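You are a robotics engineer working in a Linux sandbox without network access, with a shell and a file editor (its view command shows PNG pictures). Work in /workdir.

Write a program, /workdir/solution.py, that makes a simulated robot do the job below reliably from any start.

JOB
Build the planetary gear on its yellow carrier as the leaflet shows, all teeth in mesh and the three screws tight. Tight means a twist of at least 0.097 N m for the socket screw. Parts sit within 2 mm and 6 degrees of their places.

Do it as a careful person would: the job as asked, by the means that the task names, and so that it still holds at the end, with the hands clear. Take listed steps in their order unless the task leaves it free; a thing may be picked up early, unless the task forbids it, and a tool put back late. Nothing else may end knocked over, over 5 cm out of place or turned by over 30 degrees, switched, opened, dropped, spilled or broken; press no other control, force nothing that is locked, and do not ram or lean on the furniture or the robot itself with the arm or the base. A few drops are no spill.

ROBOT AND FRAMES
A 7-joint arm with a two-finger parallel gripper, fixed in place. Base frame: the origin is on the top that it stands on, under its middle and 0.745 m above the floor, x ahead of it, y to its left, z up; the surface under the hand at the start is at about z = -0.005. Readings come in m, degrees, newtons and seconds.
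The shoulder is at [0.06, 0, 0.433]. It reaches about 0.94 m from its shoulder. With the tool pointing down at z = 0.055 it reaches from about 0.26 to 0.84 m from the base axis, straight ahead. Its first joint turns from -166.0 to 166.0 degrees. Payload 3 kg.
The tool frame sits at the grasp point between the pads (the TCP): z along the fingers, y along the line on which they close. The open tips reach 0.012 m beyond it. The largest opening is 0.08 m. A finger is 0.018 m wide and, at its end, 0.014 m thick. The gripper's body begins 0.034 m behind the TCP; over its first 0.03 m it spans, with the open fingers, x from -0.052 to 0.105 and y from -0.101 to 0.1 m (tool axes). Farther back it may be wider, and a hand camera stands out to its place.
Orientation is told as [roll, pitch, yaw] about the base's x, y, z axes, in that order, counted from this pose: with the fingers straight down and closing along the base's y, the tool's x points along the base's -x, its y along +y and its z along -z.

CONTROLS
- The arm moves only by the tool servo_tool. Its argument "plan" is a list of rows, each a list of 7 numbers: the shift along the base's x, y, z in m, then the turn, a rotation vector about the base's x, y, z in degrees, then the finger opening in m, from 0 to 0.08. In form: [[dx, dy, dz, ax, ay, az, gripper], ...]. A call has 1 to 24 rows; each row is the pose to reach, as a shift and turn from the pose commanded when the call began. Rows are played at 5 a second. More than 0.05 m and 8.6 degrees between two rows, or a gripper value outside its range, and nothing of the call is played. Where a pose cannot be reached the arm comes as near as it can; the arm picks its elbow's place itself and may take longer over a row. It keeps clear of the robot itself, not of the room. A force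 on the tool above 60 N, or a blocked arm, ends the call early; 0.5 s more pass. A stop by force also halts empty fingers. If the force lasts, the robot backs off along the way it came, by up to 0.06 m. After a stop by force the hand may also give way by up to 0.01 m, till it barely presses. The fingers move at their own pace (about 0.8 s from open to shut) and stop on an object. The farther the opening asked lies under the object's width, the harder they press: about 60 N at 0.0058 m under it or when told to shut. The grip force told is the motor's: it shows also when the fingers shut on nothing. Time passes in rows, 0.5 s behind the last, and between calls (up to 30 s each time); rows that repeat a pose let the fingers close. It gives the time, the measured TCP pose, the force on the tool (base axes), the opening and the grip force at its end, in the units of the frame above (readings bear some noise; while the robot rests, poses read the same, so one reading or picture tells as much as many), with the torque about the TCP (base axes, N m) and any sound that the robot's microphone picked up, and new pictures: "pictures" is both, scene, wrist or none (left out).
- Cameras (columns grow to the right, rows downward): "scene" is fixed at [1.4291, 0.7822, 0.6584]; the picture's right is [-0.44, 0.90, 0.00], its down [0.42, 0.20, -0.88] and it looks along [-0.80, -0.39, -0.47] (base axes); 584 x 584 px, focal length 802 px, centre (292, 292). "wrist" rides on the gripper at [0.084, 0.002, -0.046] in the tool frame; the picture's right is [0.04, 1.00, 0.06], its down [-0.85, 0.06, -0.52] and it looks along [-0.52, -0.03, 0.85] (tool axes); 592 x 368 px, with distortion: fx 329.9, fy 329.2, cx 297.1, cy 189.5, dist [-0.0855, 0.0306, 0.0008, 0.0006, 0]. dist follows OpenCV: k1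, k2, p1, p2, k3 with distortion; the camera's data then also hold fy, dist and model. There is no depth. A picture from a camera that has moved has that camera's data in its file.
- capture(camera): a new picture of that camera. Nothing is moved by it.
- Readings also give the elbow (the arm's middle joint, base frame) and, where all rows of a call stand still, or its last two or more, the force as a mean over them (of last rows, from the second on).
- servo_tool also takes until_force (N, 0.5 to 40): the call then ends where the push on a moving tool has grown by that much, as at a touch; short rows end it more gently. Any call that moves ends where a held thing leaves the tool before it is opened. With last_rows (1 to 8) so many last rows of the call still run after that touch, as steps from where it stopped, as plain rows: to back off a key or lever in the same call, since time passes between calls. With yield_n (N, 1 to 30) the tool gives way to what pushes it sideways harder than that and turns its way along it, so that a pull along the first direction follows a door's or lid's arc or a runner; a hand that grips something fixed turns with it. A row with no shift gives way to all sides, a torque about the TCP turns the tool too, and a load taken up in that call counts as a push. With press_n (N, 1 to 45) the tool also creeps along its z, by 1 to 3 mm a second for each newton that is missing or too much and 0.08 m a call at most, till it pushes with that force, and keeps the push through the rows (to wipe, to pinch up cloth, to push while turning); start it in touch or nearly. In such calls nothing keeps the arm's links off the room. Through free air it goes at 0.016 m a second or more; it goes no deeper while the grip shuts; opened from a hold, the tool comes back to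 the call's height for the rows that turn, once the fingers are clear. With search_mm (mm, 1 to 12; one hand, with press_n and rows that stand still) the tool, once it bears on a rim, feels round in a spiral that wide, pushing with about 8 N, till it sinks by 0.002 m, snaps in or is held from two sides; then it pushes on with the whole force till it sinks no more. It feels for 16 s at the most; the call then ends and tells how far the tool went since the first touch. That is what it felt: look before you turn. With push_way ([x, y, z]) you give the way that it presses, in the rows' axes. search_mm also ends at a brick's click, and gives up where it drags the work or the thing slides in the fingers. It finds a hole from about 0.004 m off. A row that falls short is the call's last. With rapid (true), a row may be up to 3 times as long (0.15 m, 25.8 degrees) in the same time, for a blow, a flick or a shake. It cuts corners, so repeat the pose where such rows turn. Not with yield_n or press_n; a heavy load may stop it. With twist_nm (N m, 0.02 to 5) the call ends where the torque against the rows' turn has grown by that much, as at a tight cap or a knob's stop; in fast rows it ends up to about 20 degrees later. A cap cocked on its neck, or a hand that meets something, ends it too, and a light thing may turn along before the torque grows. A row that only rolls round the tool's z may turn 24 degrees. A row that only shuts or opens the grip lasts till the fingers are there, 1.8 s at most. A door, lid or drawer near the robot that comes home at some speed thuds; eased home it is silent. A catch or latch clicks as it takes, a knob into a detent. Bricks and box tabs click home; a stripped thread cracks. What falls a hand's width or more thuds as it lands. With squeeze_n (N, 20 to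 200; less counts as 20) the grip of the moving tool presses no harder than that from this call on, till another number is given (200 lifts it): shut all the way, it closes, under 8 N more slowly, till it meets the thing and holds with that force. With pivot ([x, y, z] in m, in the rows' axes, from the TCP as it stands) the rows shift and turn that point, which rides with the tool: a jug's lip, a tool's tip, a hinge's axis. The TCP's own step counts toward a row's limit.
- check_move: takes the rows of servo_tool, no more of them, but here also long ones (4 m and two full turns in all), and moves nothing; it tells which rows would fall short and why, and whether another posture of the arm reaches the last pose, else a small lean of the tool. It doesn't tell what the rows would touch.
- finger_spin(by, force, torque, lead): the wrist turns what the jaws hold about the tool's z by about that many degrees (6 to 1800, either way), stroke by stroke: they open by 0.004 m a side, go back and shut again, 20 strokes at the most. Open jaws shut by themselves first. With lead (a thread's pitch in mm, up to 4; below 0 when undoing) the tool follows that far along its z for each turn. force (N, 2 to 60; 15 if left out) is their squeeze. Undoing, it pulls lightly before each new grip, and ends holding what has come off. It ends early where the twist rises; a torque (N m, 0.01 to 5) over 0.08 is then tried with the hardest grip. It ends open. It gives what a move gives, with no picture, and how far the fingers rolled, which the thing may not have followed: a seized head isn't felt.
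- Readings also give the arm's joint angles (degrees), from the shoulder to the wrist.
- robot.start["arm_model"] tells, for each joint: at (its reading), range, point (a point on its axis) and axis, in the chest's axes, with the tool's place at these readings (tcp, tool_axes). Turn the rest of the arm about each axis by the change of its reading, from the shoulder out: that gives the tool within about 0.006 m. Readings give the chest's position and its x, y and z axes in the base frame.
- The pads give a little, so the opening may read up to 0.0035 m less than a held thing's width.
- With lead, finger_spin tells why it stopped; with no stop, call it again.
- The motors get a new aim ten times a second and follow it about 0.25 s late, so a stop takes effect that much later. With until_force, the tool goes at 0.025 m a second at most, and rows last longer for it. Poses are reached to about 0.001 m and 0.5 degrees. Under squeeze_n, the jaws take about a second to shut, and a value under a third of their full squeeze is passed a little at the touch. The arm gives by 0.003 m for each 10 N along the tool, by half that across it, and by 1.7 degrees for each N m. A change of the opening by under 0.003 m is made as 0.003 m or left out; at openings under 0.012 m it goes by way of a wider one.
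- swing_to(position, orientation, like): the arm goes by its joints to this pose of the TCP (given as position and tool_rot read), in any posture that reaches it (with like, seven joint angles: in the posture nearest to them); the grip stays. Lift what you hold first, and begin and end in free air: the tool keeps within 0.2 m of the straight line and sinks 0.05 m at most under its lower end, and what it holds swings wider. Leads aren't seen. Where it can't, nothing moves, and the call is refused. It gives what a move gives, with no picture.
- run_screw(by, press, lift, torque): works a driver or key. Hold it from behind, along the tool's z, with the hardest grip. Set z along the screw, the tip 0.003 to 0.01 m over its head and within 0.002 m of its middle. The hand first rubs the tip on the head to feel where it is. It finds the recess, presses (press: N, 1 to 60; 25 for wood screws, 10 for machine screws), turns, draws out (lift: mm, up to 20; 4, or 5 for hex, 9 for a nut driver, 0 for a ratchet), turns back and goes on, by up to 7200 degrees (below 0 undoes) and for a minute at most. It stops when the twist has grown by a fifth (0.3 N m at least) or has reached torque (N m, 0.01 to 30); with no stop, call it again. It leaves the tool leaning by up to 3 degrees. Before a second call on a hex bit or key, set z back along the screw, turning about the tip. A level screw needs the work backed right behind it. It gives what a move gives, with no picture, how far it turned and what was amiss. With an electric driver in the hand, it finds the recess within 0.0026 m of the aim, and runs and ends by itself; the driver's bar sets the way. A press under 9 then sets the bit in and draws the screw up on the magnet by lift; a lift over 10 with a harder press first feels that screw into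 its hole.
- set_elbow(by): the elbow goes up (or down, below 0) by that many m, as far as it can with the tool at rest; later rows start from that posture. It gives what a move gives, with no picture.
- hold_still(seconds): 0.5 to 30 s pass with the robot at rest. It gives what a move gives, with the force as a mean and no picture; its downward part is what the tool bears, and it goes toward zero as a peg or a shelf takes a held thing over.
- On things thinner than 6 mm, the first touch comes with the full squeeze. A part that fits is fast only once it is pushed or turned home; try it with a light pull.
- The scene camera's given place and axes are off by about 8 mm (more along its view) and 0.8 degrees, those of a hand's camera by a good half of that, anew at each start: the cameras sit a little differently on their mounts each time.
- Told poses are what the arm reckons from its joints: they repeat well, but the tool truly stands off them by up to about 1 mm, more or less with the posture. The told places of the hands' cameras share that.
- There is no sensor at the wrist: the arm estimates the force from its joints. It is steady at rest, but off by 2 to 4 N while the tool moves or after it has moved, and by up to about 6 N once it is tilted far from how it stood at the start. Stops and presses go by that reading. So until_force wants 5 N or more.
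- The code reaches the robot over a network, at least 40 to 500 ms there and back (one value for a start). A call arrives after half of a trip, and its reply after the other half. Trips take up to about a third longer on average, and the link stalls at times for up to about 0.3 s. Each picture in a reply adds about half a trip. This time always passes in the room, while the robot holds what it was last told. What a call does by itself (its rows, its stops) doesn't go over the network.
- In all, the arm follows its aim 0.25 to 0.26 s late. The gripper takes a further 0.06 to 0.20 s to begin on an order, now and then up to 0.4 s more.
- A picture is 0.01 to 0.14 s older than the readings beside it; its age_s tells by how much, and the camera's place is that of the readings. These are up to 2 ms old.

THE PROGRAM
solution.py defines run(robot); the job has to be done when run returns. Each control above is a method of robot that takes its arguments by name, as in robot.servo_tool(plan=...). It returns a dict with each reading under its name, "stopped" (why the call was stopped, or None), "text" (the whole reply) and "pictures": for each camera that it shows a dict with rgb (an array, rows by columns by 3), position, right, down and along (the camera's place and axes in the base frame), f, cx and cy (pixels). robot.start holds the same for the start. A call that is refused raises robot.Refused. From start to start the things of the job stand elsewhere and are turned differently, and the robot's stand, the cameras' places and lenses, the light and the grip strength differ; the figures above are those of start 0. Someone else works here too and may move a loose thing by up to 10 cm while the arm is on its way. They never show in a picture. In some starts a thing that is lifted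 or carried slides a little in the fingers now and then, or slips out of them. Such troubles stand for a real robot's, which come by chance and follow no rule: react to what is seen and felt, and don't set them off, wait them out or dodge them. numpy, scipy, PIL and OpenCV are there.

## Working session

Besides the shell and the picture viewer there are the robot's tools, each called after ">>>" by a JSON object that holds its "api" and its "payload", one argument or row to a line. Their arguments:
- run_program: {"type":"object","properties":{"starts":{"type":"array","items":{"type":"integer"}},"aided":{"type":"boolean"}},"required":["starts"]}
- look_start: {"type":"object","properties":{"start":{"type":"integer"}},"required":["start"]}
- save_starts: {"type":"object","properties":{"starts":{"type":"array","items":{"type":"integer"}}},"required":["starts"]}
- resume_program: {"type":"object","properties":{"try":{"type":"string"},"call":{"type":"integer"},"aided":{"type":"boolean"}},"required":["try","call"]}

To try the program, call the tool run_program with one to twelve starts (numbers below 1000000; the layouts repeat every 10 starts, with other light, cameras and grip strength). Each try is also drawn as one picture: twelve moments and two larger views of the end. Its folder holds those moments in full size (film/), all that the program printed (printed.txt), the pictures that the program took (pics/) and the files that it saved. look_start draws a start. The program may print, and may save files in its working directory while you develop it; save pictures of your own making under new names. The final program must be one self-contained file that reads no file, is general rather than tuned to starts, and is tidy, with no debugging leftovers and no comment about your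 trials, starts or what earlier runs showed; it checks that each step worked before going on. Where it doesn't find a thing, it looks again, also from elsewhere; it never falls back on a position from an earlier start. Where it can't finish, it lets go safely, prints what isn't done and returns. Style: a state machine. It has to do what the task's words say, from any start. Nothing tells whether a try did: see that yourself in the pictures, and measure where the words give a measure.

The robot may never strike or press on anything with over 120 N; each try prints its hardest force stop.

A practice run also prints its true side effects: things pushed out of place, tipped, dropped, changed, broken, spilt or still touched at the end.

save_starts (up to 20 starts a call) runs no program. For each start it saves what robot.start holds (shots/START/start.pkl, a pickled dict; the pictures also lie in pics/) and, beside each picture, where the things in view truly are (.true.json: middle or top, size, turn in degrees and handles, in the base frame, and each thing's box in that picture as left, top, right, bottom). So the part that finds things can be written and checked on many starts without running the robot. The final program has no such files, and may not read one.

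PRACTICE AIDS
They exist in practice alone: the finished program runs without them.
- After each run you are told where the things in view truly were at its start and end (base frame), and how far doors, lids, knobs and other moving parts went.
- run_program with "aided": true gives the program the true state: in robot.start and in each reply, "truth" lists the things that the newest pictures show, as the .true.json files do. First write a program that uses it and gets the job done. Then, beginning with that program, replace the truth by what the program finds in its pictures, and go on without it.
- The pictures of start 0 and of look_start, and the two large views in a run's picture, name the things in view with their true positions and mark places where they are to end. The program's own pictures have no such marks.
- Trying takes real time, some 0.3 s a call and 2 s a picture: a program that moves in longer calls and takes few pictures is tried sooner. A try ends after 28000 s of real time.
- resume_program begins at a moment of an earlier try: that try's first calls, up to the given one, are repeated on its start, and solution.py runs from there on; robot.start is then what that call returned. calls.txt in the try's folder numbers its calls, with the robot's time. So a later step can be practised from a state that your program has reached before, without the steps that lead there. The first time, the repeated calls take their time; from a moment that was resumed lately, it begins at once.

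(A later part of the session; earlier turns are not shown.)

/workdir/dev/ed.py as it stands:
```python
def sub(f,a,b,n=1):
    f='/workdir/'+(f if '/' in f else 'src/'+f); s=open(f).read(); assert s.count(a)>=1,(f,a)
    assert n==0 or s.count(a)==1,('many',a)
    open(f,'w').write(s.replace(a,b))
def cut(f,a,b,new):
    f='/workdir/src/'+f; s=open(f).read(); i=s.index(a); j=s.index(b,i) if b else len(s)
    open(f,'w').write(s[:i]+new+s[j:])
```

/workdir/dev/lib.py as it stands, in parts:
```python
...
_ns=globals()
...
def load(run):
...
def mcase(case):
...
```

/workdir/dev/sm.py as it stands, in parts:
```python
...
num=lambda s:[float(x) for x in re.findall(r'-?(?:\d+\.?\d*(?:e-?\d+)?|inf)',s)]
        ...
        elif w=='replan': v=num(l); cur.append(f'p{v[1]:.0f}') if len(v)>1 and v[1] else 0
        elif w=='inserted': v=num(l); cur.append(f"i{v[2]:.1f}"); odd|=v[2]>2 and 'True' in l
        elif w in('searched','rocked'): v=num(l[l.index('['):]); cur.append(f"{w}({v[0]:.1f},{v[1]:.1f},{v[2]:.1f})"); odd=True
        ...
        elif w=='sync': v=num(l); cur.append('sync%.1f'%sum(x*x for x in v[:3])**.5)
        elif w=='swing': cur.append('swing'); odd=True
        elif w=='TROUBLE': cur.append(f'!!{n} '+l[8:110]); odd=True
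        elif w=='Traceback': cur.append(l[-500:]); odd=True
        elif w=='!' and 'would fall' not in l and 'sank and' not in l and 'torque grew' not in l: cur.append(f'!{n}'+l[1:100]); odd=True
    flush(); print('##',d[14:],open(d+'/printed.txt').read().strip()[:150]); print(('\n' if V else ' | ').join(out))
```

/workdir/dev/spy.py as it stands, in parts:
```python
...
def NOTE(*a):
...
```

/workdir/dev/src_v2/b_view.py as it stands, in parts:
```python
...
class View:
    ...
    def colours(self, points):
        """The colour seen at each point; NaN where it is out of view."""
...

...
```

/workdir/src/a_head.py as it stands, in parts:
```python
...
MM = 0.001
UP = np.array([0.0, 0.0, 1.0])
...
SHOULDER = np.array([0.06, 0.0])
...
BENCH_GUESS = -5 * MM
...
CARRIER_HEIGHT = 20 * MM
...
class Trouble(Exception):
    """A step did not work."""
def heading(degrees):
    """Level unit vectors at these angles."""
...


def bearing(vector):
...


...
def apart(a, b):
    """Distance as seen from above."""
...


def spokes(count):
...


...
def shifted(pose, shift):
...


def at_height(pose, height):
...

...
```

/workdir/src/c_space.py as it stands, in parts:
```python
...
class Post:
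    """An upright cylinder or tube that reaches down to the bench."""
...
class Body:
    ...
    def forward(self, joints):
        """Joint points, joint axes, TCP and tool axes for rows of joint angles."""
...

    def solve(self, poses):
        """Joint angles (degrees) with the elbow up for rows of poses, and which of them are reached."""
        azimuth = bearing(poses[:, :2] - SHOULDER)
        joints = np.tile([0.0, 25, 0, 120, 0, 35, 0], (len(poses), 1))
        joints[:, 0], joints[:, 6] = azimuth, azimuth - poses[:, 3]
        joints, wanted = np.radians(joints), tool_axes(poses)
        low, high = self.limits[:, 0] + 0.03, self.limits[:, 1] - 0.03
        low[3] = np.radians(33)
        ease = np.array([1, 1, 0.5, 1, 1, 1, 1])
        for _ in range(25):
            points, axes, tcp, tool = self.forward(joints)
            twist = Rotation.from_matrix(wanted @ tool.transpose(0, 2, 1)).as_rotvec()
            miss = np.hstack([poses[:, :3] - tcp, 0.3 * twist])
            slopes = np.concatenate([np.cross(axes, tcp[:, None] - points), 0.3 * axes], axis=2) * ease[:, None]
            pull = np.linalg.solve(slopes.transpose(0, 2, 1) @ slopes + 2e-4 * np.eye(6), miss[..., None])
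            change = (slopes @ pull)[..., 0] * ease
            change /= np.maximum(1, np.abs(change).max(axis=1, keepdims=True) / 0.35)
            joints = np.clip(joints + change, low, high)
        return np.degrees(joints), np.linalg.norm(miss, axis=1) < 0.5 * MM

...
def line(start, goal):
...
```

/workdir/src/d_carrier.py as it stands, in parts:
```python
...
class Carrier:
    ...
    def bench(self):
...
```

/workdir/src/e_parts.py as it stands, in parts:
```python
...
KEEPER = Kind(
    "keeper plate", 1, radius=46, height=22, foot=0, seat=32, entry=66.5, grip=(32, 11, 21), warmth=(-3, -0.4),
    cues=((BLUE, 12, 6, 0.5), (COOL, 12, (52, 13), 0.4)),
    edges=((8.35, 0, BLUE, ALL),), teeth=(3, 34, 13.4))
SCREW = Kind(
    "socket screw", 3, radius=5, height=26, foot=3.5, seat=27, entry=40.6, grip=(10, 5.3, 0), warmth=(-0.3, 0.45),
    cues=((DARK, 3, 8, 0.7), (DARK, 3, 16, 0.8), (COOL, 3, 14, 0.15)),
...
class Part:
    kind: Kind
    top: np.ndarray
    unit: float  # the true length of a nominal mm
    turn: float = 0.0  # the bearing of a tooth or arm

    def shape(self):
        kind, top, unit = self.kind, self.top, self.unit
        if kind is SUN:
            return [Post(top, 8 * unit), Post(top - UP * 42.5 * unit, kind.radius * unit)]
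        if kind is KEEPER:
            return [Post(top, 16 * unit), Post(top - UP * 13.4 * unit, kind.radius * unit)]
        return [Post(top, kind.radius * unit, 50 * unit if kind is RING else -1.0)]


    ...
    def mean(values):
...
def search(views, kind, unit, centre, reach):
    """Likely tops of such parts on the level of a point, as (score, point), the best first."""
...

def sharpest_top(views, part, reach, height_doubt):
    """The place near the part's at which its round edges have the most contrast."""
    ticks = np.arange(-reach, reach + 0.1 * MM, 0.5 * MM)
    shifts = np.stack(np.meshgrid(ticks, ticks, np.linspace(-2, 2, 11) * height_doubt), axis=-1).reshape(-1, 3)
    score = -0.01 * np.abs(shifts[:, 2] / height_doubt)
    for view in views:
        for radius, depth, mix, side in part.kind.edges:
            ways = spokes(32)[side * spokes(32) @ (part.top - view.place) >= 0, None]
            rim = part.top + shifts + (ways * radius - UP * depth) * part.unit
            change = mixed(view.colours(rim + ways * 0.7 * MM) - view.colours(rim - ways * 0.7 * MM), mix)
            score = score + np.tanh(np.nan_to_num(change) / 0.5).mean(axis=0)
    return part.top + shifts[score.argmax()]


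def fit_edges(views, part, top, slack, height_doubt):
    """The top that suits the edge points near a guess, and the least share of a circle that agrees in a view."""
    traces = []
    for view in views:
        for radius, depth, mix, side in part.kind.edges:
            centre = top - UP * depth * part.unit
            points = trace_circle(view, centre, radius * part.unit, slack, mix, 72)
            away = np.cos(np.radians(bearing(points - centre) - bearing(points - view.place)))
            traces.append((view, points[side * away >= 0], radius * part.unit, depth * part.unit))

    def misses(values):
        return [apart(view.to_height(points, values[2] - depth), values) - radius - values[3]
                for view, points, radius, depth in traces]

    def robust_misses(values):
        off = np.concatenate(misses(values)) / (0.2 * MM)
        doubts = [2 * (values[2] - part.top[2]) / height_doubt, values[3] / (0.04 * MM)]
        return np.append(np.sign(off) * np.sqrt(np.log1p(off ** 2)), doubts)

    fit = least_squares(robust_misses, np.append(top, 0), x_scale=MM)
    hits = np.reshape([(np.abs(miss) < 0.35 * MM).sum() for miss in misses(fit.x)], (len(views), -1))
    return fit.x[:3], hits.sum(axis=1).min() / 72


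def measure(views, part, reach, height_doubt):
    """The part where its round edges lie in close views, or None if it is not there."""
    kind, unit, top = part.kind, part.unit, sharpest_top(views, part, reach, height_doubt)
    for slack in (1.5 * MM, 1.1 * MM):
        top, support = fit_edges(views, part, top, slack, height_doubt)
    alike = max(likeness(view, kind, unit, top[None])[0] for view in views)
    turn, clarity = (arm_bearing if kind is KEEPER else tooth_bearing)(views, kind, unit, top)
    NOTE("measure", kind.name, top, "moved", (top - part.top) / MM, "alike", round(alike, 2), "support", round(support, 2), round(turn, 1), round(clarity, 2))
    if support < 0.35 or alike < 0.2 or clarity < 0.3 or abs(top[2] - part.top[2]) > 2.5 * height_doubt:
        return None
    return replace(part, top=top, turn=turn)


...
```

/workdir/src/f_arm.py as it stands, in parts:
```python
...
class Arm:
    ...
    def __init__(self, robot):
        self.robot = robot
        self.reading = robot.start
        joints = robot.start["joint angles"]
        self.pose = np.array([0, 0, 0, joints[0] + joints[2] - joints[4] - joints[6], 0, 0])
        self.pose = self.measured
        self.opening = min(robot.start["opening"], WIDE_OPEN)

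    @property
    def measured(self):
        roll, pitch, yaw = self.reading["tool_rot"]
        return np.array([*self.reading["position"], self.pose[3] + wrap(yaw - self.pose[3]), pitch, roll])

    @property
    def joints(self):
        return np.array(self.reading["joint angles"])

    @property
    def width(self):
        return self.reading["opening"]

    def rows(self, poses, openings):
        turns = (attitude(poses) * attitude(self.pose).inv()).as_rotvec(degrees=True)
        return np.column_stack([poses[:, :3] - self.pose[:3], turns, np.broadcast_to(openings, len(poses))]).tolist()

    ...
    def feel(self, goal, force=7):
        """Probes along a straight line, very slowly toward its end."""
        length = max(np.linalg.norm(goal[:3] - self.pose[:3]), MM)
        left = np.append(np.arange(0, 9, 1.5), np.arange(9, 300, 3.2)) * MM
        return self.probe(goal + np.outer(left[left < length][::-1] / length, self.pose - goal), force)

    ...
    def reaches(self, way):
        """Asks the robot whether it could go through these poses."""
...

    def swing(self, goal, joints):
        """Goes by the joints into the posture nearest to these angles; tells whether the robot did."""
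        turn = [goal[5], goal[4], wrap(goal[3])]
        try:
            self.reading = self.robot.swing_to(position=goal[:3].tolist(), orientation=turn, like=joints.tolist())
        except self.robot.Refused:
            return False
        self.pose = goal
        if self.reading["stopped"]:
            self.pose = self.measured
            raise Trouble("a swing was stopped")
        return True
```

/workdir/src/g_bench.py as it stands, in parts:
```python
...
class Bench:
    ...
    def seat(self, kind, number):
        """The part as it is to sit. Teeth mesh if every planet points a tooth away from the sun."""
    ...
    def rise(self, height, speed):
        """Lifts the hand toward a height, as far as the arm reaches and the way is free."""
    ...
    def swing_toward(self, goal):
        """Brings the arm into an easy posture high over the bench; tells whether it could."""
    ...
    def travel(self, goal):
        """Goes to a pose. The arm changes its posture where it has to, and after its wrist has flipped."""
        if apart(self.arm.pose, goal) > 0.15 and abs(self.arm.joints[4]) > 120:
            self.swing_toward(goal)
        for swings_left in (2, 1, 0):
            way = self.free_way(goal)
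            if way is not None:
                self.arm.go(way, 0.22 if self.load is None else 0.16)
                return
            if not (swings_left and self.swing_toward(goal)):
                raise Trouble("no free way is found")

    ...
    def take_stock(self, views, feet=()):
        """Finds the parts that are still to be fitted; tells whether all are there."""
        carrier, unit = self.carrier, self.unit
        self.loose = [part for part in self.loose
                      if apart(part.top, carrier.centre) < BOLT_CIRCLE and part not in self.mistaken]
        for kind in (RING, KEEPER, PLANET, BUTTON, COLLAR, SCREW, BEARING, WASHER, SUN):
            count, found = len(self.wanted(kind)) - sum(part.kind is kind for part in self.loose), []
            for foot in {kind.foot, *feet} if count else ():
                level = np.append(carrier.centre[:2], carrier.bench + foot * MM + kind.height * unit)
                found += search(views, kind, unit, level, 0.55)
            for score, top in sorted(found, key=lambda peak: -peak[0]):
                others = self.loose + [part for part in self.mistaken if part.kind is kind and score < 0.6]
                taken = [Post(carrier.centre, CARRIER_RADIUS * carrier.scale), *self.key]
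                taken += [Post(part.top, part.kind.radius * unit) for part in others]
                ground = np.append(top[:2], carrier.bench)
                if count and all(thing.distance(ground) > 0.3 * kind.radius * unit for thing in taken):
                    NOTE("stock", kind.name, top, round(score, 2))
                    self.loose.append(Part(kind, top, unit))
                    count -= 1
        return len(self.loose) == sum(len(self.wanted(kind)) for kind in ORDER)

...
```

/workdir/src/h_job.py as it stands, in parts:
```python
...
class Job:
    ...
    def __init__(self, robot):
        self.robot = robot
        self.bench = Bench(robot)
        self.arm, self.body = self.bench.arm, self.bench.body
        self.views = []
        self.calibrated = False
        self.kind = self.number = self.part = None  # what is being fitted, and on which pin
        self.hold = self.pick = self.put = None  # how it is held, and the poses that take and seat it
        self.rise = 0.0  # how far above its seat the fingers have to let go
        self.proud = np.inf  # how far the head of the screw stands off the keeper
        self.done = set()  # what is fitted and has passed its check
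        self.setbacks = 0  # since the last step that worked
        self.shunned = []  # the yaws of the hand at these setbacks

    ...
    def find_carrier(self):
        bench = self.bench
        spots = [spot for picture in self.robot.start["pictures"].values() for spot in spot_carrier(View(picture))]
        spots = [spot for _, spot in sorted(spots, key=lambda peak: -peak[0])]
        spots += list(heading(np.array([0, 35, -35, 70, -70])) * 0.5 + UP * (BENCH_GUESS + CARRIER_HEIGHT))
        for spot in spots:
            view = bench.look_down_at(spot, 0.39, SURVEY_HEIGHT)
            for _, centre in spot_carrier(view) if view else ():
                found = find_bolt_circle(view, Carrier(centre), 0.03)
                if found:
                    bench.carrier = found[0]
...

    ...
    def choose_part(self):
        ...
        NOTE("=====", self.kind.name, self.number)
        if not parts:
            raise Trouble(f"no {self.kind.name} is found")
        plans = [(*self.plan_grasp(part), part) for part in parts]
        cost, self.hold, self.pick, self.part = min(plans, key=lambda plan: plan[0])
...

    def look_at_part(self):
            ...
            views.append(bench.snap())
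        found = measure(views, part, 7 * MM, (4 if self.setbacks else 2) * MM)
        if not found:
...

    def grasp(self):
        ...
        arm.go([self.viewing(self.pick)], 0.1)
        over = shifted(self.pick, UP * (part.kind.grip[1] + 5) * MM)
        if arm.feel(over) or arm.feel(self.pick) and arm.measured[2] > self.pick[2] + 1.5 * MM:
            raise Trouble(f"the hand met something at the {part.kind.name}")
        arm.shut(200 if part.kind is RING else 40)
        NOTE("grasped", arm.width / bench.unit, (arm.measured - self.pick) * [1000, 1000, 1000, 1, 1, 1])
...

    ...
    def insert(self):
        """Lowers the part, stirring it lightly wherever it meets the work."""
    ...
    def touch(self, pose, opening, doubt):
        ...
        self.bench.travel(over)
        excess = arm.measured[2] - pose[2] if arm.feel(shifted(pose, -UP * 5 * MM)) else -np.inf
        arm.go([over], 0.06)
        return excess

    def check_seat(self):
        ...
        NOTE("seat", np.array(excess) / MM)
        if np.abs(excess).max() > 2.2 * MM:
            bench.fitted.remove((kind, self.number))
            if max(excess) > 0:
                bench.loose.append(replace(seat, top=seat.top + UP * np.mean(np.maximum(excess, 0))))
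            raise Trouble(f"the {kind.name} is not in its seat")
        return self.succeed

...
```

```bash
cd /workdir && python3 - <<'E'
import sys; sys.path.insert(0,'dev')
from ed import *
sub('dev/sm.py',"and 'torque grew' not in l:","and 'torque grew' not in l and not re.match(r\"! \\w+ \\{'hardest\",l):")
sub('dev/sm.py',"odd|=v[2]>2 and 'True' in l","odd|=v[2]>2 and 'True' in l and ('ring0' not in cur[0] or 'bearing' in cur[0] or len(cur)>3)")
E
for k in 41 46 47 48 44; do python3 dev/sm.py 027_start$k -v | grep screw; done; cat dev/m4.py | head -30
```

```text
[672]screw0 z1.1,a1.0,s0.9 p38 nocar i3.3 i1.2 k1.2 p6.1 p0.2 [before 0.5 0.5 0.5 0 0 x 0.5 end]
[787]screw1 z4.4,a1.0,s0.8 p38 nocar i0.9 k1.4 p6.1 p0.3 [before 0 0 0 0 0 0 end]
[894]screw2 z3.1,a1.0,s0.8 p44 nocar i-0.2 k1.4 p6.0 p-0.0 [before 0 0 0 0 0 0 end]
[705]screw0 z4.0,a0.9,s0.7 p-12 i1.3 k1.7 p6.1 p0.1 [before 0 0 0 0 0 x x 0 end]
[822]screw1 z0.5,a1.0,s1.0 p32 nocar i1.2 k1.9 p6.1 p-0.2 [before 0 0 -0.5 0 0 0 end]
[930]screw2 z3.9,a1.0,s0.9 p24 i1.1 k1.7 p6.2 p0.1 [before 0 0 0.5 0 0 0 end]
[676]screw0 z4.1,a0.8,s0.8 i1.0 k1.6 p6.2 p-0.0 [before 0 0 0 0 0 0 end]
[780]screw1 z3.7,a0.8,s0.8 i0.7 k1.5 p6.3 p-0.0 [before -0.5 -0.5 -0.5 -0.5 -0.5 x x -0.5 end]
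[896]screw2 z0.3,a0.9,s0.9 p-12 i0.8 k1.6 p6.4 p-0.0 [before 0 0 0 0 0 x 0 end]
[668]screw0 z3.9,a1.0,s0.5 i-0.0 k1.6 p5.1 p-0.1 [before 0 0 0 0 0 0 end]
[770]screw1 z3.7,a1.0,s0.6 p-6 i-0.2 k1.5 p5.2 p-0.1 [before 0 0 0 0 0 x x 0 end]
[884]screw2 z3.2,a1.0,s0.8 p38 nocar i-1.0 k1.5 p5.2 p0.1 [before 0 0 0 0 -0.5 0 end]
[611]screw0 z0.9,a1.0,s0.8 p44 nocar i1.7 k2.0 p6.0 p0.3 [before 0 0 0 0 0 x x 0 end]
[731]screw1 z-0.3,a1.0,s0.9 p38 nocar i-0.2 k1.9 p5.7 p0.1 [before 0 0 -0.5 0 0 x x x x 0 end]
[862]screw2 z0.7,a1.0,s0.8 p44 swing nocar i1.7 k2.1 p5.7 p-0.1 [before 0 0 0 0 0 x 0 end]
# m4.py runprefix kindword|call ... : crops of close views
from lib import *
import lib
S=pickle.load(open('mset.pkl','rb')); ims=[]; rows=[]
notes=[]; lib._ns['NOTE']=lambda *a: notes.append(a)
for key,case in S.items():
    tag=f'{key[0][9:]}/{key[1]}'
    if not key[0].startswith(sys.argv[1]) or not any(w in case[1][0][1]['part'][0] or w==tag for w in sys.argv[2:]): continue
    views,part=mcase(case); notes.clear(); f=measure(views,part,7*MM,2*MM); n=notes[0]
    rows.append(f"{tag} z{n[4][2]:.1f} a{n[6]:.1f} s{n[8]}"+('' if f else ' FAIL'))
    for v in views:
        R=min(part.kind.edges[0][0]*1.3+4,70)*part.unit; im=show(Plan(v,n[2],R,2*R/129).colours).copy(); cv2.putText(im,tag,(1,9),0,.33,(0,255,0)); cv2.drawMarker(im,(65,65),(255,0,0),0,5)
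        for q in spokes(12)*part.kind.edges[0][0]*part.unit: im[int(round(64.5+q[1]/R*64.5)),int(round(64.5+q[0]/R*64.5))]=(0,255,255)
        ims.append(im)
print(' | '.join(rows)); grid(ims[:64],8)
```

```bash
cd /workdir && python3 - <<'E'
import sys; sys.path.insert(0,'dev')
from ed import *
# keeper and screw heights
sub('e_parts.py','foot=0, seat=32, entry=66.5','foot=0, seat=33, entry=66.5')
sub('e_parts.py','teeth=(3, 34, 13.4))','teeth=(3, 34, 13.2))')
sub('e_parts.py','Post(top - UP * 13.4 * unit','Post(top - UP * 13.2 * unit')
sub('e_parts.py','foot=3.5, seat=27, entry=40.6','foot=5.5, seat=27.7, entry=41.8')
sub('e_parts.py','''    turn: float = 0.0  # the bearing of a tooth or arm
''','''    turn: float = 0.0  # the bearing of a tooth or arm
    doubt: float = 2 * MM  # about its height
''')
sub('e_parts.py','def sharpest_top(views, part, reach, height_doubt):','def sharpest_top(views, part, reach):')
sub('e_parts.py','''    shifts = np.stack(np.meshgrid(ticks, ticks, np.linspace(-2, 2, 11) * height_doubt), axis=-1).reshape(-1, 3)
    score = -0.01 * np.abs(shifts[:, 2] / height_doubt)
''','''    heights = np.linspace(-2, 2, 2 * round(2.5 * part.doubt / MM) + 1) * part.doubt
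    shifts = np.stack(np.meshgrid(ticks, ticks, heights), axis=-1).reshape(-1, 3)
    score = -0.01 * np.abs(shifts[:, 2] / part.doubt)
''')
sub('e_parts.py','def fit_edges(views, part, top, slack, height_doubt):','def fit_edges(views, part, top, slack):')
sub('e_parts.py','part.top[2]) / height_doubt,','part.top[2]) / part.doubt,')
sub('e_parts.py','def measure(views, part, reach, height_doubt):','def measure(views, part, reach):')
sub('e_parts.py','sharpest_top(views, part, reach, height_doubt)','sharpest_top(views, part, reach)')
sub('e_parts.py','top, slack, height_doubt)','top, slack)')
sub('e_parts.py','> 2.5 * height_doubt:','> 2.5 * part.doubt:')
sub('h_job.py','found = measure(views, part, 7 * MM, (4 if self.setbacks else 2) * MM)','found = measure(views, part, 7 * MM)')
sub('g_bench.py','self.loose.append(Part(kind, top, unit))','self.loose.append(Part(kind, top, unit, doubt=(5 if feet else 2) * MM))')
sub('g_bench.py','''                found += search(views, kind, unit, level, 0.55)
''','''                trust = 1 if foot == kind.foot else 0.9
                found += [(trust * score, top) for score, top in search(views, kind, unit, level, 0.55)]
''')
sub('dev/m4.py','7*MM,2*MM','7*MM')
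# slow zone
sub('f_arm.py','np.append(np.arange(0, 9, 1.5), np.arange(9, 300, 3.2))','np.append(np.arange(0, 12, 1.5), np.arange(12, 300, 3.2))')
# elbow
sub('f_arm.py','''    def swing(self, goal, joints):''','''    def raise_elbow(self):
        """The elbow creeps sideways from move to move, toward whatever stands beside the robot."""
        self.reading = self.robot.set_elbow(by=0.3)
        if self.reading["stopped"]:
            self.pose = self.measured
            raise Trouble("the elbow was stopped")

    def swing(self, goal, joints):''')
sub('c_space.py','''    def solve(self, poses):''','''    def elbow_lean(self, joints):
        """How far the elbow stands beside the upright plane through shoulder and wrist."""
        points = self.forward(np.radians([joints]))[0][0]
        return abs((points[3, :2] - SHOULDER) @ heading(bearing(points[5, :2] - SHOULDER) + 90)[:2])

    def solve(self, poses):''')
sub('g_bench.py','''        if apart(self.arm.pose, goal) > 0.15 and abs(self.arm.joints[4]) > 120:
            self.swing_toward(goal)
''','''        far = apart(self.arm.pose, goal) > 0.12
        if far and abs(self.arm.joints[4]) > 120:
            self.swing_toward(goal)
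        if self.body.elbow_lean(self.arm.joints) > (0.08 if far else 0.16):
            NOTE("elbow", self.body.elbow_lean(self.arm.joints), self.arm.joints)
            self.rise(self.arm.pose[2] + 0.005, 0.06)
            self.arm.raise_elbow()
            NOTE("elbow2", self.body.elbow_lean(self.arm.joints), self.arm.joints, (self.arm.measured - self.arm.pose) * [1000, 1000, 1000, 1, 1, 1])
''')
sub('g_bench.py','''            self.rise(self.arm.pose[2] + 0.005, 0.06)
''','')
E
for k in 46 49 45; do python3 dev/sm.py 027_start$k | cut -c1-900; done; sed -n '/thrust washer/,/needle/p' runs/027_start46/notes.txt | grep -v stock | tail -42 | cut -c1-170
```

```text
## 027_start46 
[105]washer0 i32.6 i32.2 i31.9 i31.4 i30.5 !!129 the thrust washer does not go in sync1.9 i0.6 seat0.9 | [189]washer2 z0.7,a0.3,s0.9 i1.1 seat0.9 | [222]bearing0 i30.2 i0.4 seat0.7 | [496]collar0 z0.8,a1.0,s0.3 !!502 the spacer collar is not where it was | [538]collar0 i4.8 i4.5 i4.2 i3.7 i2.7 seat0.9 | [614]collar2 swing swing p-12 i-0.0 seat1.0 | [673]keeper0 i1.5 seat1.5 | [705]screw0 z4.0,a0.9,s0.7 p-12 i1.3 k1.7 p6.1 p0.1 [before 0 0 0 0 0 x x 0 end] | [822]screw1 p32 nocar i1.2 k1.9 p6.1 p-0.2 [before 0 0 -0.5 0 0 0 end] | [930]screw2 z3.9,a1.0,s0.9 p24 i1.1 k1.7 p6.2 p0.1 [before 0 0 0.5 0 0 0 end]
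## 027_start49 
[138]washer1 i33.4 i32.7 i32.1 i32.0 i31.9 !!162 the thrust washer does not go in sync1.8 i33.4 i0.6 seat-0.2 | [190]washer2 i34.2 i0.9 seat-0.2 | [257]bearing1 i30.7 i0.9 seat-0.1 | [531]collar1 p32 nocar i0.4 seat-0.1 | [567]collar2 p32 nocar i0.7 seat0.1 | [636]screw0 swing swing p32 nocar i0.5 k1.1 p4.6 p-0.0 [before 0 0 -0.5 0 0 0 end] | [745]screw1 swing p50 swing swing swing nocar i0.8 k1.0 p4.9 p-0.1 [before 0 0 0 0 0 0 end] | [881]screw2 p50 nocar i0.7 k1.1 p4.6 p-0.1 [before 0 0 0 -0.5 0 0 end]
## 027_start45 
[78]button0 p6 i2.1 seat-0.0 | [144]washer1 i34.5 i1.0 seat0.2 | [244]bearing1 i28.4 i-0.3 seat0.3 | [279]bearing2 i13.7 i13.9 i13.9 i14.1 i14.3 searched(-2.7,-2.7,13.8) searched(-1.9,-2.2,7.7) seat0.3 | [318]planet0 !332 go stopped in row 4: the held thing left the tool; the commanded pose is {'heard': 'thud'} !!332 a move ended early (stopped in row 4: the held thing left the tool; the commanded pose is now the meas | [508]ring0 z-0.4,a1.0,s0.5 p38 i5.3 seat0.2,0.4,0.3 | [618]collar2 p38 nocar i0.9 seat0.3 | [654]keeper0 i5.4 i3.1 i2.8 i2.6 i2.3 seat1.0 | [691]screw0 p24 nocar i2.0 i1.9 k1.6 p6.4 p-0.2 [before 0 0 0 0 0 x 0 end] | [807]screw1 p38 nocar i0.8 k1.5 p6.6 p0.1 [before 0 0 0 0 0 x x x 0.5 end] | [935]screw2 p44 nocar i1.8 k1.5 p6.4 p-0.2 [before 0 0 0 0 0 x 0 end]
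102 seat [0.5519]
105 ===== thrust washer 0
105 plan 1.505 Hold(pitch=0, twist=0) [ 0.4112 -0.1293 0.0232 18. 0. 0. ]
111 measure thrust washer [ 0.4114 -0.1299 0.0159] moved [ 0.2324 -0.5566 0.4903] alike 0.79 support 0.71 0.0 1.0
111 replan 1.384 Hold(pitch=0, twist=0) [ 0.4114 -0.1299 0.0236 18. 0. 0. ]
115 grasped 28.66 [ 0.5048 0.0757 0.4572 -0.1 0.3 0. ]
117 fitting 1.049 [ 0.5681 0.1142 0.0249 19.87 0. 0. ] 0.001
120 carrier 0.02 0 (array([0.2011, 0.0459, 0.0495]), 0.0138)
125 inserted True [ 0.2183 -0.056 32.62 -0.0717 -0.2 0.1 ]
126 inserted True [ 0.4183 -0.156 32.22 -0.0717 -0.2 0.1 ]
127 inserted True [ 0.4183 -0.056 31.92 -0.0717 -0.2 0.1 ]
128 inserted True [-0.2817 -0.156 31.42 -0.0717 -0.2 0.1 ]
129 inserted True [-0.7817 -0.056 30.52 -0.0717 -0.1 0.1 ]
129 TROUBLE the thrust washer does not go in
133 sync [ 0.2198 -0.3035 1.9 0.2 0.1 0. ]
135 carrier 0.13 0 (array([-0.9218, 0.2548, 0.0083]), 0.1576)
135 fitting 1.045 [ 0.5674 0.1146 0.0249 14.04 0. 0. ] 0.001
138 carrier 0.02 0 (array([ 0.0989, -0.2455, 0.1487]), 0.0939)
143 inserted True [ 0.1877 0.249 0.6183 0.1569 -0.2 0. ]
148 carrier 0.02 0 (array([ 0.7423, -0.3849, -0.0117]), 0.0138)
153 seat [0.8519]
156 ===== thrust washer 1
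156 plan 1.666 Hold(pitch=0, twist=0) [ 0.3699 -0.0831 0.0232 -6. 0. 0. ]
162 measure thrust washer [ 0.3699 -0.0832 0.0163] moved [ 0.0126 -0.1474 0.914 ] alike 0.81 support 1.18 0.0 1.0
162 replan 1.658 Hold(pitch=0, twist=0) [ 0.3699 -0.0832 0.0241 -6. 0. 0. ]
166 grasped 28.66 [-0.2254 0.2165 0.3336 0.1 -0.1 0. ]
168 fitting 1.135 [ 0.5298 0.1537 0.0249 -33.85 0. 0. ] 0.001
171 carrier 0.02 0 (array([0.0676, 0.0593, 0.1288]), 0.0018)
176 inserted True [ 0.0709 -0.2072 1.042 0.1492 -0.1 -0.2 ]
181 carrier 0.02 0 (array([ 0.1291, 0.7512, -0.0075]), -0.1745)
186 seat [0.6519]
189 ===== thrust washer 2
189 plan 2.247 Hold(pitch=0, twist=0) [ 0.3287 -0.0356 0.0232 120. 0. 0. ]
195 measure thrust washer [ 0.3298 -0.036 0.0161] moved [ 1.095 -0.4536 0.7153] alike 0.28 support 0.93 0.0 1.0
195 replan 2.248 Hold(pitch=0, twist=0) [ 0.3298 -0.036 0.0239 120. 0. 0. ]
199 grasped 28.77 [ 0.2424 -0.3773 -0.0677 0.1 0. 0.1 ]
201 fitting 1.156 [ 0.5148 0.1014 0.0249 85.98 0. 0. ] 0.001
204 carrier 0.02 0 (array([-0.1298, -0.2324, 0.0203]), 0.0169)
209 inserted True [ 0.1534 0.4682 1.143 -0.0781 -0.1 -0.1 ]
214 carrier 0.02 0 (array([0.345 , 0.7652, 0.083 ]), -0.2703)
219 seat [0.8519]
222 ===== needle bearing 0
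```

>>> {"api": "save_starts", "payload": {
  "starts": [1000,1001,1002,1003,1004,1005,1006,1007,1008,1009,1010,1011,1012,1013,1014,1015,1016,1017,1018,1019]
}}

```text
shots/1000: start.pkl, pics/000_scene.true.json, pics/000_wrist.true.json
shots/1001: start.pkl, pics/000_scene.true.json, pics/000_wrist.true.json
shots/1002: start.pkl, pics/000_scene.true.json, pics/000_wrist.true.json
shots/1003: start.pkl, pics/000_scene.true.json, pics/000_wrist.true.json
shots/1004: start.pkl, pics/000_scene.true.json, pics/000_wrist.true.json
start 1005: the simulator could not run this start; take another
shots/1006: start.pkl, pics/000_scene.true.json, pics/000_wrist.true.json
shots/1007: start.pkl, pics/000_scene.true.json, pics/000_wrist.true.json
shots/1008: start.pkl, pics/000_scene.true.json, pics/000_wrist.true.json
shots/1009: start.pkl, pics/000_scene.true.json, pics/000_wrist.true.json
shots/1010: start.pkl, pics/000_scene.true.json, pics/000_wrist.true.json
shots/1011: start.pkl, pics/000_scene.true.json, pics/000_wrist.true.json
shots/1012: start.pkl, pics/000_scene.true.json, pics/000_wrist.true.json
shots/1013: start.pkl, pics/000_scene.true.json, pics/000_wrist.true.json
shots/1014: start.pkl, pics/000_scene.true.json, pics/000_wrist.true.json
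shots/1015: start.pkl, pics/000_scene.true.json, pics/000_wrist.true.json
shots/1016: start.pkl, pics/000_scene.true.json, pics/000_wrist.true.json
shots/1017: start.pkl, pics/000_scene.true.json, pics/000_wrist.true.json
shots/1018: start.pkl, pics/000_scene.true.json, pics/000_wrist.true.json
shots/1019: start.pkl, pics/000_scene.true.json, pics/000_wrist.true.json
```

```bash
cd /workdir && cat > /tmp/q.py <<'E'
import sys,re,json,os,numpy as np
from collections import defaultdict
D=defaultdict(list)
for k in list(range(1000,1020)):
    f=f'shots/{k}/pics/000_scene.true.json'
    if not os.path.exists(f): continue
    T=json.load(open(f))['things']+json.load(open(f.replace('scene','wrist')))['things']
    r=[t for t in T if t['name'].startswith('ring')] 
    if not r: print(k,'noring'); continue
    s=r[0]['size'][0]/0.1254; b=r[0]['centre'][2]-0.012*s
    for t in T: D[t['name']].append((round(t['size'][2]/s*1000),round((t['centre'][2]-t['size'][2]/2-b)/s*1000)))
    print(k,round(s,3),round(b,4),end=' | ')
print()
from collections import Counter
for n,v in D.items(): print(n,sorted(Counter(v).items()))
print(T[0])
E
python3 /tmp/q.py
```

```text
1000 1.053 -0.0046 | 1001 1.029 -0.0043 | 1002 1.037 -0.0094 | 1003 0.933 -0.0042 | 1004 0.941 -0.0043 | 1006 0.941 -0.0063 | 1007 1.029 -0.0073 | 1008 0.965 -0.0086 | 1009 0.941 -0.0023 | 1010 1.053 -0.0046 | 1011 1.029 -0.0043 | 1012 1.037 -0.0094 | 1013 0.933 -0.0042 | 1014 0.941 -0.0043 | 1015 0.949 -0.0054 | 1016 0.941 -0.0063 | 1017 1.029 -0.0073 | 1018 0.965 -0.0086 | 1019 0.941 -0.0023 | 
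thrust washer [((4, 17), 42), ((4, 18), 24), ((4, 19), 24), ((4, 21), 24)]
needle bearing [((20, 8), 18), ((20, 9), 60), ((20, 10), 36)]
planet gear [((20, 8), 18), ((20, 9), 60), ((20, 10), 36)]
spacer collar [((8, 17), 42), ((8, 18), 12), ((8, 19), 12), ((9, 18), 12), ((9, 19), 12), ((9, 20), 12), ((9, 21), 12)]
thrust button [((8, -1), 2), ((8, 0), 16), ((8, 1), 4), ((9, -1), 8), ((9, 0), 8)]
sun gear [((62, 0), 26), ((62, 1), 4), ((63, 0), 8)]
ring gear [((24, 0), 38)]
keeper plate [((22, 0), 34), ((23, 0), 4)]
{'name': 'thrust washer', 'centre': [0.391, 0.188, 0.019], 'size': [0.028, 0.028, 0.004], 'yaw': 53.0, 'tilt': 0, 'foot_top_z': [0.017, 0.021], 'box': [212, 347, 230, 355]}
```

```bash
cd /workdir && cat > /tmp/q.py <<'E'
import sys,re; sys.path.insert(0,'/workdir/dev')
from lib import *
for d in sorted(glob.glob('runs/0[012]*')):
    try: start,log=pickle.load(open(d+'/log.pkl','rb'))
    except Exception as e: continue
    o=[]
    for i,e in enumerate(log,1):
        s=e[2].get('stopped') or ''
        if 'left the tool' in s or e[2].get('heard'):
            st=next((x[4] for x in log[:i][::-1] if x[4]),{}); p=st.get('part')
            o.append((i,e[3][1:3],st.get('kind'),st.get('number'),p and (np.array(e[2]['position'])-p[1]).round(3).tolist(),e[2].get('heard'),e[2]['time']))
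    if len(log)>250 or o: print(d[5:],len(log),o)
E
python3 /tmp/q.py | cut -c1-330
```

```text
007_start0 89 [(89, ['grasp', 'go'], 'thrust button', 0, [-0.0, -0.002, 0.062], None, 146.4)]
008_start0 532 []
009_start0 859 [(634, ['tighten', 'play'], 'socket screw', 1, [0.398, -0.117, 0.046], None, 970.2)]
009_start8 428 []
016_start21 457 []
016_start22 1089 []
016_start23 302 []
016_start24 1214 []
016_start25 461 []
016_start26 996 []
016_start27 1415 []
016_start29 471 []
020_start26 685 []
022_start34 1229 []
022_start38 1320 [(414, ['carry', 'look_at_carrier'], 'planet gear', 2, [0.093, 0.1, 0.102], 'thud', 642.2), (746, ['carry', 'look_at_carrier'], 'spacer collar', 2, [0.06, 0.046, 0.092], None, 1293.5)]
026_start34 443 []
027_start40 385 []
027_start41 1003 [(561, ['grasp', 'go'], 'spacer collar', 2, [-0.002, -0.002, 0.023], None, 958.1)]
027_start42 1002 []
027_start43 1102 []
027_start44 994 []
027_start45 1053 [(332, ['carry', 'look_at_carrier'], 'planet gear', 0, [0.098, 0.013, 0.099], 'thud', 645.0)]
027_start46 1040 []
027_start47 1011 []
027_start48 992 [(312, ['grasp', 'go'], 'planet gear', 0, [0.0, -0.0, 0.084], None, 518.0)]
027_start49 988 []
```

```bash
cd /workdir && python3 - <<'E'
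import sys; sys.path.insert(0,'dev')
from ed import *
sub('h_job.py','''        self.done = set()  # what is fitted and has passed its check
''','''        self.done = set()  # what is fitted and has passed its check
        self.felt = []  # how much higher than seen these parts were felt to be
''')
sub('h_job.py','''        spots += list(heading(np.array([0, 35, -35, 70, -70])) * 0.5 + UP * (BENCH_GUESS + CARRIER_HEIGHT))
''','''        spots += list(at_height(self.home, BENCH_GUESS + CARRIER_HEIGHT) + spokes(6) * 0.2)
''')
sub('h_job.py','''        self.views = []
        self.calibrated''','''        self.home = self.arm.pose[:3]
        self.views = []
        self.calibrated''')
sub('h_job.py','''        over = shifted(self.pick, UP * (part.kind.grip[1] + 5) * MM)
''','''        over = shifted(self.pick, UP * (part.kind.grip[1] + 5) * MM)
        if not arm.reaches(np.vstack([line(arm.pose, over), line(over, self.pick)])):
            raise Trouble(f"the arm does not reach the {part.kind.name}")
''')
sub('h_job.py','''        excess = arm.measured[2] - pose[2] if arm.feel(shifted(pose, -UP * 5 * MM)) else -np.inf
''','''        touched = arm.feel(shifted(pose, -UP * 5 * MM))
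        if arm.jolted:
            touched = arm.feel(shifted(pose, -UP * 5 * MM))
        excess = arm.measured[2] - pose[2] if touched else -np.inf
''')
sub('f_arm.py','''    def rows(self, poses, openings):''','''    @property
    def jolted(self):
        """Whether the last call was stopped by the force limit, after which the hand gives way."""
        return "passed its limit" in (self.reading["stopped"] or "")

    def rows(self, poses, openings):''')
sub('h_job.py','''        if np.abs(excess).max() > 2.2 * MM:
            bench.fitted.remove((kind, self.number))
            if max(excess) > 0:
                bench.loose.append(replace(seat, top=seat.top + UP * np.mean(np.maximum(excess, 0))))
            raise Trouble(f"the {kind.name} is not in its seat")
''','''        usual, slack = (np.median(self.felt), 1.8 * MM) if self.felt else (0.3 * MM, 2.2 * MM)
        if np.abs(np.array(excess) - usual).max() > slack:
            bench.fitted.remove((kind, self.number))
            if max(excess) > usual:
                bench.loose.append(replace(seat, top=seat.top + UP * np.mean(np.maximum(excess, 0)), doubt=4 * MM))
            raise Trouble(f"the {kind.name} is not in its seat")
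        self.felt += excess
''')
sub('dev/sm.py',"        elif w=='swing':","        elif w=='elbow': cur.append('e%.2f'%num(l)[0]) if V else 0\n        elif w=='elbow2': v=num(l[6:]); bad=v[0]>.12 or max(map(abs,v[8:11]))>1.3; odd|=bad; cur.append('E%.2f/%.1f'%(v[0],max(map(abs,v[8:11])))) if bad else 0\n        elif w=='swing':")
E
cat src/d_carrier.py; sed -n '/496 =====/,/538 =====/p' runs/027_start46/notes.txt | cut -c1-200
```

```text
# ---------------------------------------------------------------------------- the carrier

@dataclass
class Carrier:
    centre: np.ndarray  # the middle of its face
    turn: float = 0.0  # the bearing of the first pin
    scale: float = 1.0

    @property
    def bench(self):
        return self.centre[2] - CARRIER_HEIGHT * self.scale

    def holes(self):
        return self.centre + heading(self.turn + 15 + 30 * np.arange(12)) * BOLT_CIRCLE * self.scale

    def pins(self):
        """The feet of the three pins."""
        return self.centre + heading(self.turn + 120 * np.arange(3)) * PIN_CIRCLE * self.scale


def spot_carrier(view):
    """Places where a yellow rim runs round a grey face, as (score, point)."""
    plan = Plan(view, np.array([0.25, 0.0, BENCH_GUESS + CARRIER_HEIGHT]), 0.75, 3 * MM)
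    yellow = yellowness(plan.colours)
    face = np.maximum(plan.around(yellow, 53 * MM, 24), plan.around(yellow, 45 * MM, 24))
    scores = [share(plan.around(yellow, BOLT_CIRCLE * scale, 24) - face, 0.35) for scale in (0.93, 1.0, 1.07)]
    return plan.peaks(cv2.GaussianBlur(np.max(scores, axis=0), (0, 0), 1), 0.5, 0.08, 3)


def find_bolt_circle(view, guess, reach):
    """The carrier as one picture shows it, with the numbers and places of its bolt holes."""
    plan = Plan(view, guess.centre, CARRIER_RADIUS + reach, 0.8 * MM)
    red = plan.colours[..., 0]
    depth = np.min(plan.around(red, 4.6 * MM * guess.scale, 8), axis=0) - cv2.GaussianBlur(red, (0, 0), 1.5)
    yellow = np.median(plan.around(yellowness(plan.colours), 4.6 * MM * guess.scale, 8), axis=0)
    spots = np.array([point for _, point in plan.peaks(depth * (yellow > 0.3), 0.15, 5 * MM, 50)])
    best, support = None, 3
    for first in spots:
        for second in spots[np.abs(apart(spots, first) / (36.2 * MM * guess.scale) - 1) < 0.16]:
            chord = second - first
            centre = first + chord / 2 + np.cross(UP, chord) / (2 * np.tan(np.radians(15)))
            turn = guess.turn + wrap(bearing(first - centre) - 15 - guess.turn, 30)
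            carrier = Carrier(centre, turn, apart(first, centre) / BOLT_CIRCLE)
            miss = apart(carrier.holes()[:, None], spots).min(axis=1)
            count = np.clip(1 - (miss / (6 * MM)) ** 2, 0, 1).sum()
            if count > support:
                best, support = carrier, count
    if best is None:
        return None
    numbers, places = [], []
    for number, hole in enumerate(best.holes()):
        spot = spots[apart(spots, hole).argmin()]
        rim = trace_circle(view, spot, BOLT_HOLE * best.scale, 2 * MM, (1, 0.5, 0), 24)
        if apart(spot, hole) < 5 * MM and len(rim) >= 20:
            place, radius, scatter = fit_circle(rim, spot, BOLT_HOLE)
            if abs(radius - BOLT_HOLE * best.scale) < 0.7 * MM and scatter < 0.25 * MM:
                numbers.append(number)
                places.append(place)
    return (best, np.array(numbers), np.array(places)) if len(numbers) >= 4 else None


def locate_carrier(view, carrier, reach):
    """The carrier's place as the arm reckons it in the posture of this view."""
    found = find_bolt_circle(view, carrier, reach)
    if found is None:
        return None
    rough, numbers, places = found

    def misses(values):
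        holes = Carrier(values[:3], values[3], carrier.scale).holes()[numbers]
        off = (view.to_height(places, values[2]) - holes)[:, :2]
        return np.append(off, 0.3 * (values[2] - carrier.centre[2])) / MM

    fit = least_squares(misses, [*rough.centre, rough.turn], loss="soft_l1", f_scale=0.15, x_scale="jac")
    if np.median(np.abs(fit.fun)) > 0.3 or abs(fit.x[2] - carrier.centre[2]) > 3 * MM:
        return None
    return Carrier(fit.x[:3], fit.x[3], carrier.scale)


def calibrate(views, guess):
    """Solves for the camera's mount and for the carrier from views of the bolt holes."""
    sightings = []
    for view in views:
        found = find_bolt_circle(view, guess, 0.04)
        if found:
            guess = found[0]
            sightings.append((view, found[1], view.pixels(found[2])))
    if len(sightings) < 5:
        raise Trouble("the carrier's bolt holes are not seen")

    def misses(values):
        holes = Carrier(values[:3], *values[3:5]).holes()
        off = [values[5:8] / 0.01, values[8:] / 0.02]
        for view, numbers, pixels in sightings:
            view.remount(values[5:])
            off.append((view.pixels(holes[numbers]) - pixels).ravel())
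        return np.concatenate(off)

    start = np.concatenate([guess.centre, [guess.turn, guess.scale], np.zeros(6)])
    fit = least_squares(misses, start, loss="soft_l1", f_scale=0.7, x_scale="jac")
    if np.percentile(np.abs(fit.fun), 95) > 1.8:
        raise Trouble("the views of the carrier do not agree")
    for view in views:
        view.remount(fit.x[5:])
    return fit.x[5:], with_pins_seen(views, Carrier(fit.x[:3], *fit.x[3:5]))


def with_pins_seen(views, carrier, covered=False):
    """The carrier turned by whole bolt holes to where the pins' dark holes or the keeper's blue arms show."""

    def evidence(choice):
        tops = choice.pins() + UP * PIN_HEIGHT * choice.scale
        rims = tops + spokes(8)[:, None] * (8 if covered else 4.5) * MM * choice.scale
        if covered:
            return np.mean([share(view.colours(rims) @ COOL, 0.6) for view in views])
        return np.mean([share((view.colours(rims) - view.colours(tops))[..., 1], 0.6) for view in views])

    return max((replace(carrier, turn=carrier.turn + step) for step in (0, 30, -30, 60)), key=evidence)


def turn_between(before, after, carrier, axis):
    """How far the gears on the carrier have turned about an upright axis from one picture to another."""
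    level = carrier.centre + UP * RING.height * MM * carrier.scale
    points = Plan(before, level, CARRIER_RADIUS, MM).points
    points = points[apart(points, level) < RING.radius * MM * carrier.scale]
    angles, scatters = np.arange(-20, 5, 0.5), []
    for angle in angles:
        change = after.colours(swung(points, angle, axis)) - before.colours(points)
        scatters.append(np.nanmean(np.abs(change - np.nanmedian(change))))
    return angles[np.argmin(scatters)]


def colour_cast(views, carrier):
    """The camera's tint, read off the carrier's grey face."""
    face = carrier.centre + spokes(36) * 55 * MM * carrier.scale
    colours = np.concatenate([view.colours(face) + view.cast for view in views])
    unclipped = colours[colours.max(axis=1) <= np.nanpercentile(colours.max(axis=1), 30)]
    return np.median(unclipped - unclipped.mean(axis=1, keepdims=True), axis=0)
496 ===== spacer collar 0
496 plan 1.032 Hold(pitch=0, twist=0) [ 0.2737 -0.2506 0.0246 48. 0. 0. ]
502 measure spacer collar [ 0.2723 -0.2528 0.0199] moved [-1.37 -2.208 0.7874] alike 1.0 support 0.33 0.0 1.0
502 TROUBLE the spacer collar is not where it was
508 carrier 0.13 0 (array([-0.3433, -0.022 , 0.1978]), -0.0466)
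526 stock keeper plate [0.5654 0.309 0.0143] 0.78
526 stock spacer collar [ 0.1904 -0.1597 0.0191] 0.89
526 stock spacer collar [ 0.2741 -0.2497 0.0191] 0.86
526 stock spacer collar [ 0.2329 -0.2047 0.0191] 0.85
526 stock socket screw [0.7529 0.3653 0.027 ] 0.9
526 stock socket screw [0.7766 0.3453 0.027 ] 0.79
526 stock socket screw [0.8016 0.324 0.0215] 0.62
538 stock keeper plate [0.5654 0.309 0.0143] 0.93
538 stock spacer collar [ 0.1904 -0.1585 0.0191] 0.98
538 stock spacer collar [ 0.2729 -0.251 0.0191] 0.98
538 stock spacer collar [ 0.2316 -0.2047 0.0191] 0.97
538 stock socket screw [0.7529 0.3653 0.0215] 0.93
538 stock socket screw [0.7779 0.3453 0.018 ] 0.89
538 stock socket screw [0.8016 0.324 0.018 ] 0.68
538 key [Post(top=array([0.7115, 0.4006, 0.0969]), radius=0.0094, bore=-1.0), Box(centre=array([0.7115, 0.4006, 0.0969]), half=array([0.0114, 0.0312, 0.0114]), axes=array([[ 0.7634, 0.6459, 0. ], [-0.
538 ===== spacer collar 0
```

```bash
cd /workdir && python3 - <<'E'
import sys; sys.path.insert(0,'dev')
from ed import *
sub('h_job.py','''        if not parts:
            raise''','''        if not parts:
            bench.mistaken.clear()
            raise''')
E
cd dev && python3 mset.py ../runs/027_start4* >/dev/null 2>&1; cat mset.py; python3 m4.py ../runs/027_start46 washer collar 2>&1 | tail -3 | cut -c1-600
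```

```text
# collects look_at_part views of runs -> mset.pkl
from lib import *
out=pickle.load(open('mset.pkl','rb')) if os.path.exists('mset.pkl') else {}
for run in sys.argv[1:]:
    start,log=pickle.load(open(f'{run}/log.pkl','rb'))
    c=caps(log,'look_at_part'); groups={}
    for i in c:
        p=log[i-1][4]['part']; groups.setdefault((p[0],*p[1]),[]).append(i)
    for g in groups.values():
        if len(g)>=2:
            g=g[:2]; out[(os.path.basename(run),g[1])]=({k:v for k,v in start.items() if k!='pictures'},[(log[i-1][2],log[i-1][4]) for i in g])
pickle.dump(out,open('mset.pkl','wb')); print(len(out))
  File "/workdir/dev/lib.py", line 15, in grid
    h=max(i.shape[0] for i in ims);w=max(i.shape[1] for i in ims)
ValueError: max() iterable argument is empty
```

```bash
cd /workdir/dev && python3 m4.py 027_start46 washer collar 2>&1 | tail -3 | cut -c1-600
```

```text
46/111 z0.5 a0.8 s0.71 | 46/162 z0.9 a0.8 s1.18 | 46/195 z0.7 a0.3 s0.93 | 46/502 z0.8 a1.0 s0.33 FAIL | 46/544 z0.6 a1.0 s0.9 | 46/581 z0.2 a1.0 s0.75 | 46/587 z0.5 a0.8 s0.93 | 46/646 z-0.4 a1.0 s0.88
```

View /workdir/v/m.png

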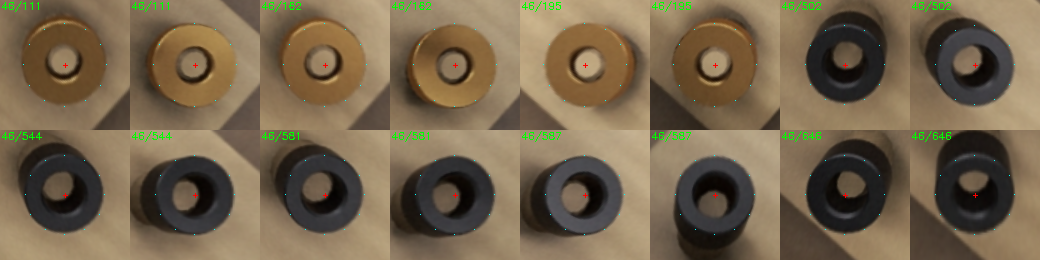

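```bash
cd /workdir/dev && cat > /tmp/q.py <<'E'
import sys,re; sys.path.insert(0,'/workdir/dev')
from lib import *
S=pickle.load(open('mset.pkl','rb')); rows={}
for key,case in S.items():
    if 'washer' not in case[1][0][1]['part'][0]: continue
    import lib; lib._ns['NOTE']=lambda *a:None
    views,part=mcase(case); f=measure(views,part,7*MM)
    if not f: print('fail',key); continue
    for v in views:
        c=lambda r: np.nanmean(v.colours(f.top+spokes(12)*r*f.unit),axis=0)
        W=lambda r: c(r)[0]-c(r)[2]
        rows.setdefault(key[0],[]).append([W(10),W(10)-W(3),W(10)-W(4.5),W(12.5)-W(19),c(9)[0]-c(5.5)[0],c(3)[2]-c(10)[2],c(19)[2]-c(12.5)[2]])
np.set_printoptions(precision=2)
for k,v in rows.items(): print(k,len(v),np.min(v,axis=0),np.max(v,axis=0))
E
python3 /tmp/q.py
```

```text
fail ('016_start29', 226)
fail ('016_start29', 284)
fail ('016_start29', 348)
fail ('016_start29', 406)
fail ('016_start29', 464)
fail ('022_start34', 187)
016_start21 6 [0.91 0.52 0.23 0.54 0.54 0.1  0.15] [1.16 0.74 0.59 0.75 0.83 0.73 0.68]
016_start22 6 [1.28 0.72 0.39 0.74 0.02 0.66 0.7 ] [1.3  0.78 0.62 0.82 0.47 0.96 0.99]
016_start23 6 [ 0.73  0.37  0.15  0.38  0.31  0.01 -0.25] [1.3  0.87 0.79 0.93 0.99 0.97 0.79]
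016_start24 6 [0.97 0.54 0.22 0.52 0.55 0.31 0.19] [1.15 0.68 0.5  0.73 0.69 0.78 0.6 ]
016_start25 6 [1.42 0.91 0.79 0.91 0.07 1.01 0.89] [1.5  0.98 0.92 0.97 0.47 1.33 1.22]
016_start26 6 [0.76 0.37 0.28 0.4  0.19 0.3  0.14] [0.81 0.4  0.4  0.42 0.6  0.77 0.63]
016_start27 6 [ 0.45 -0.12 -0.53 -0.04  0.49 -0.71 -0.8 ] [1.07 0.52 0.36 0.58 0.96 0.49 0.35]
016_start29 6 [1.03 0.62 0.44 0.61 0.06 0.81 0.57] [1.04 0.63 0.53 0.65 0.36 1.03 0.88]
022_start34 8 [ 0.5   0.26 -0.04  0.25  0.69 -0.56 -0.34] [0.99 0.75 0.71 0.68 1.06 0.6  0.36]
022_start38 6 [1.15 0.72 0.49 0.73 0.61 0.64 0.62] [1.2  0.8  0.77 0.81 0.96 0.94 0.72]
027_start40 6 [0.92 0.5  0.54 0.58 0.61 0.   0.13] [1.37 0.98 0.99 1.   1.09 0.91 0.88]
027_start41 6 [ 0.72  0.23  0.19  0.29  0.03 -0.01 -0.11] [1.01 0.49 0.51 0.55 1.18 0.9  0.84]
027_start42 6 [1.05 0.62 0.39 0.62 0.32 0.35 0.36] [1.09 0.65 0.65 0.68 0.71 0.73 0.59]
027_start43 6 [1.06 0.68 0.57 0.69 0.26 0.59 0.38] [1.17 0.76 0.73 0.76 0.72 0.83 0.64]
027_start44 6 [1.16 0.64 0.36 0.65 0.09 0.41 0.24] [1.21 0.67 0.64 0.71 1.04 0.75 0.73]
027_start45 6 [0.97 0.51 0.19 0.51 0.27 0.25 0.02] [1.09 0.54 0.54 0.56 0.74 0.71 0.63]
027_start46 6 [0.74 0.34 0.19 0.38 0.08 0.35 0.21] [0.78 0.41 0.36 0.39 0.7  0.8  0.53]
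027_start47 6 [1.2  0.76 0.5  0.83 0.55 0.02 0.15] [1.35 0.93 0.64 0.93 1.2  0.83 0.71]
027_start48 6 [ 0.87  0.31  0.24  0.34  0.69  0.03 -0.15] [1.05 0.51 0.51 0.51 1.2  0.52 0.33]
027_start49 6 [0.89 0.56 0.39 0.55 0.26 0.53 0.24] [1.   0.61 0.55 0.63 0.66 0.85 0.73]
```

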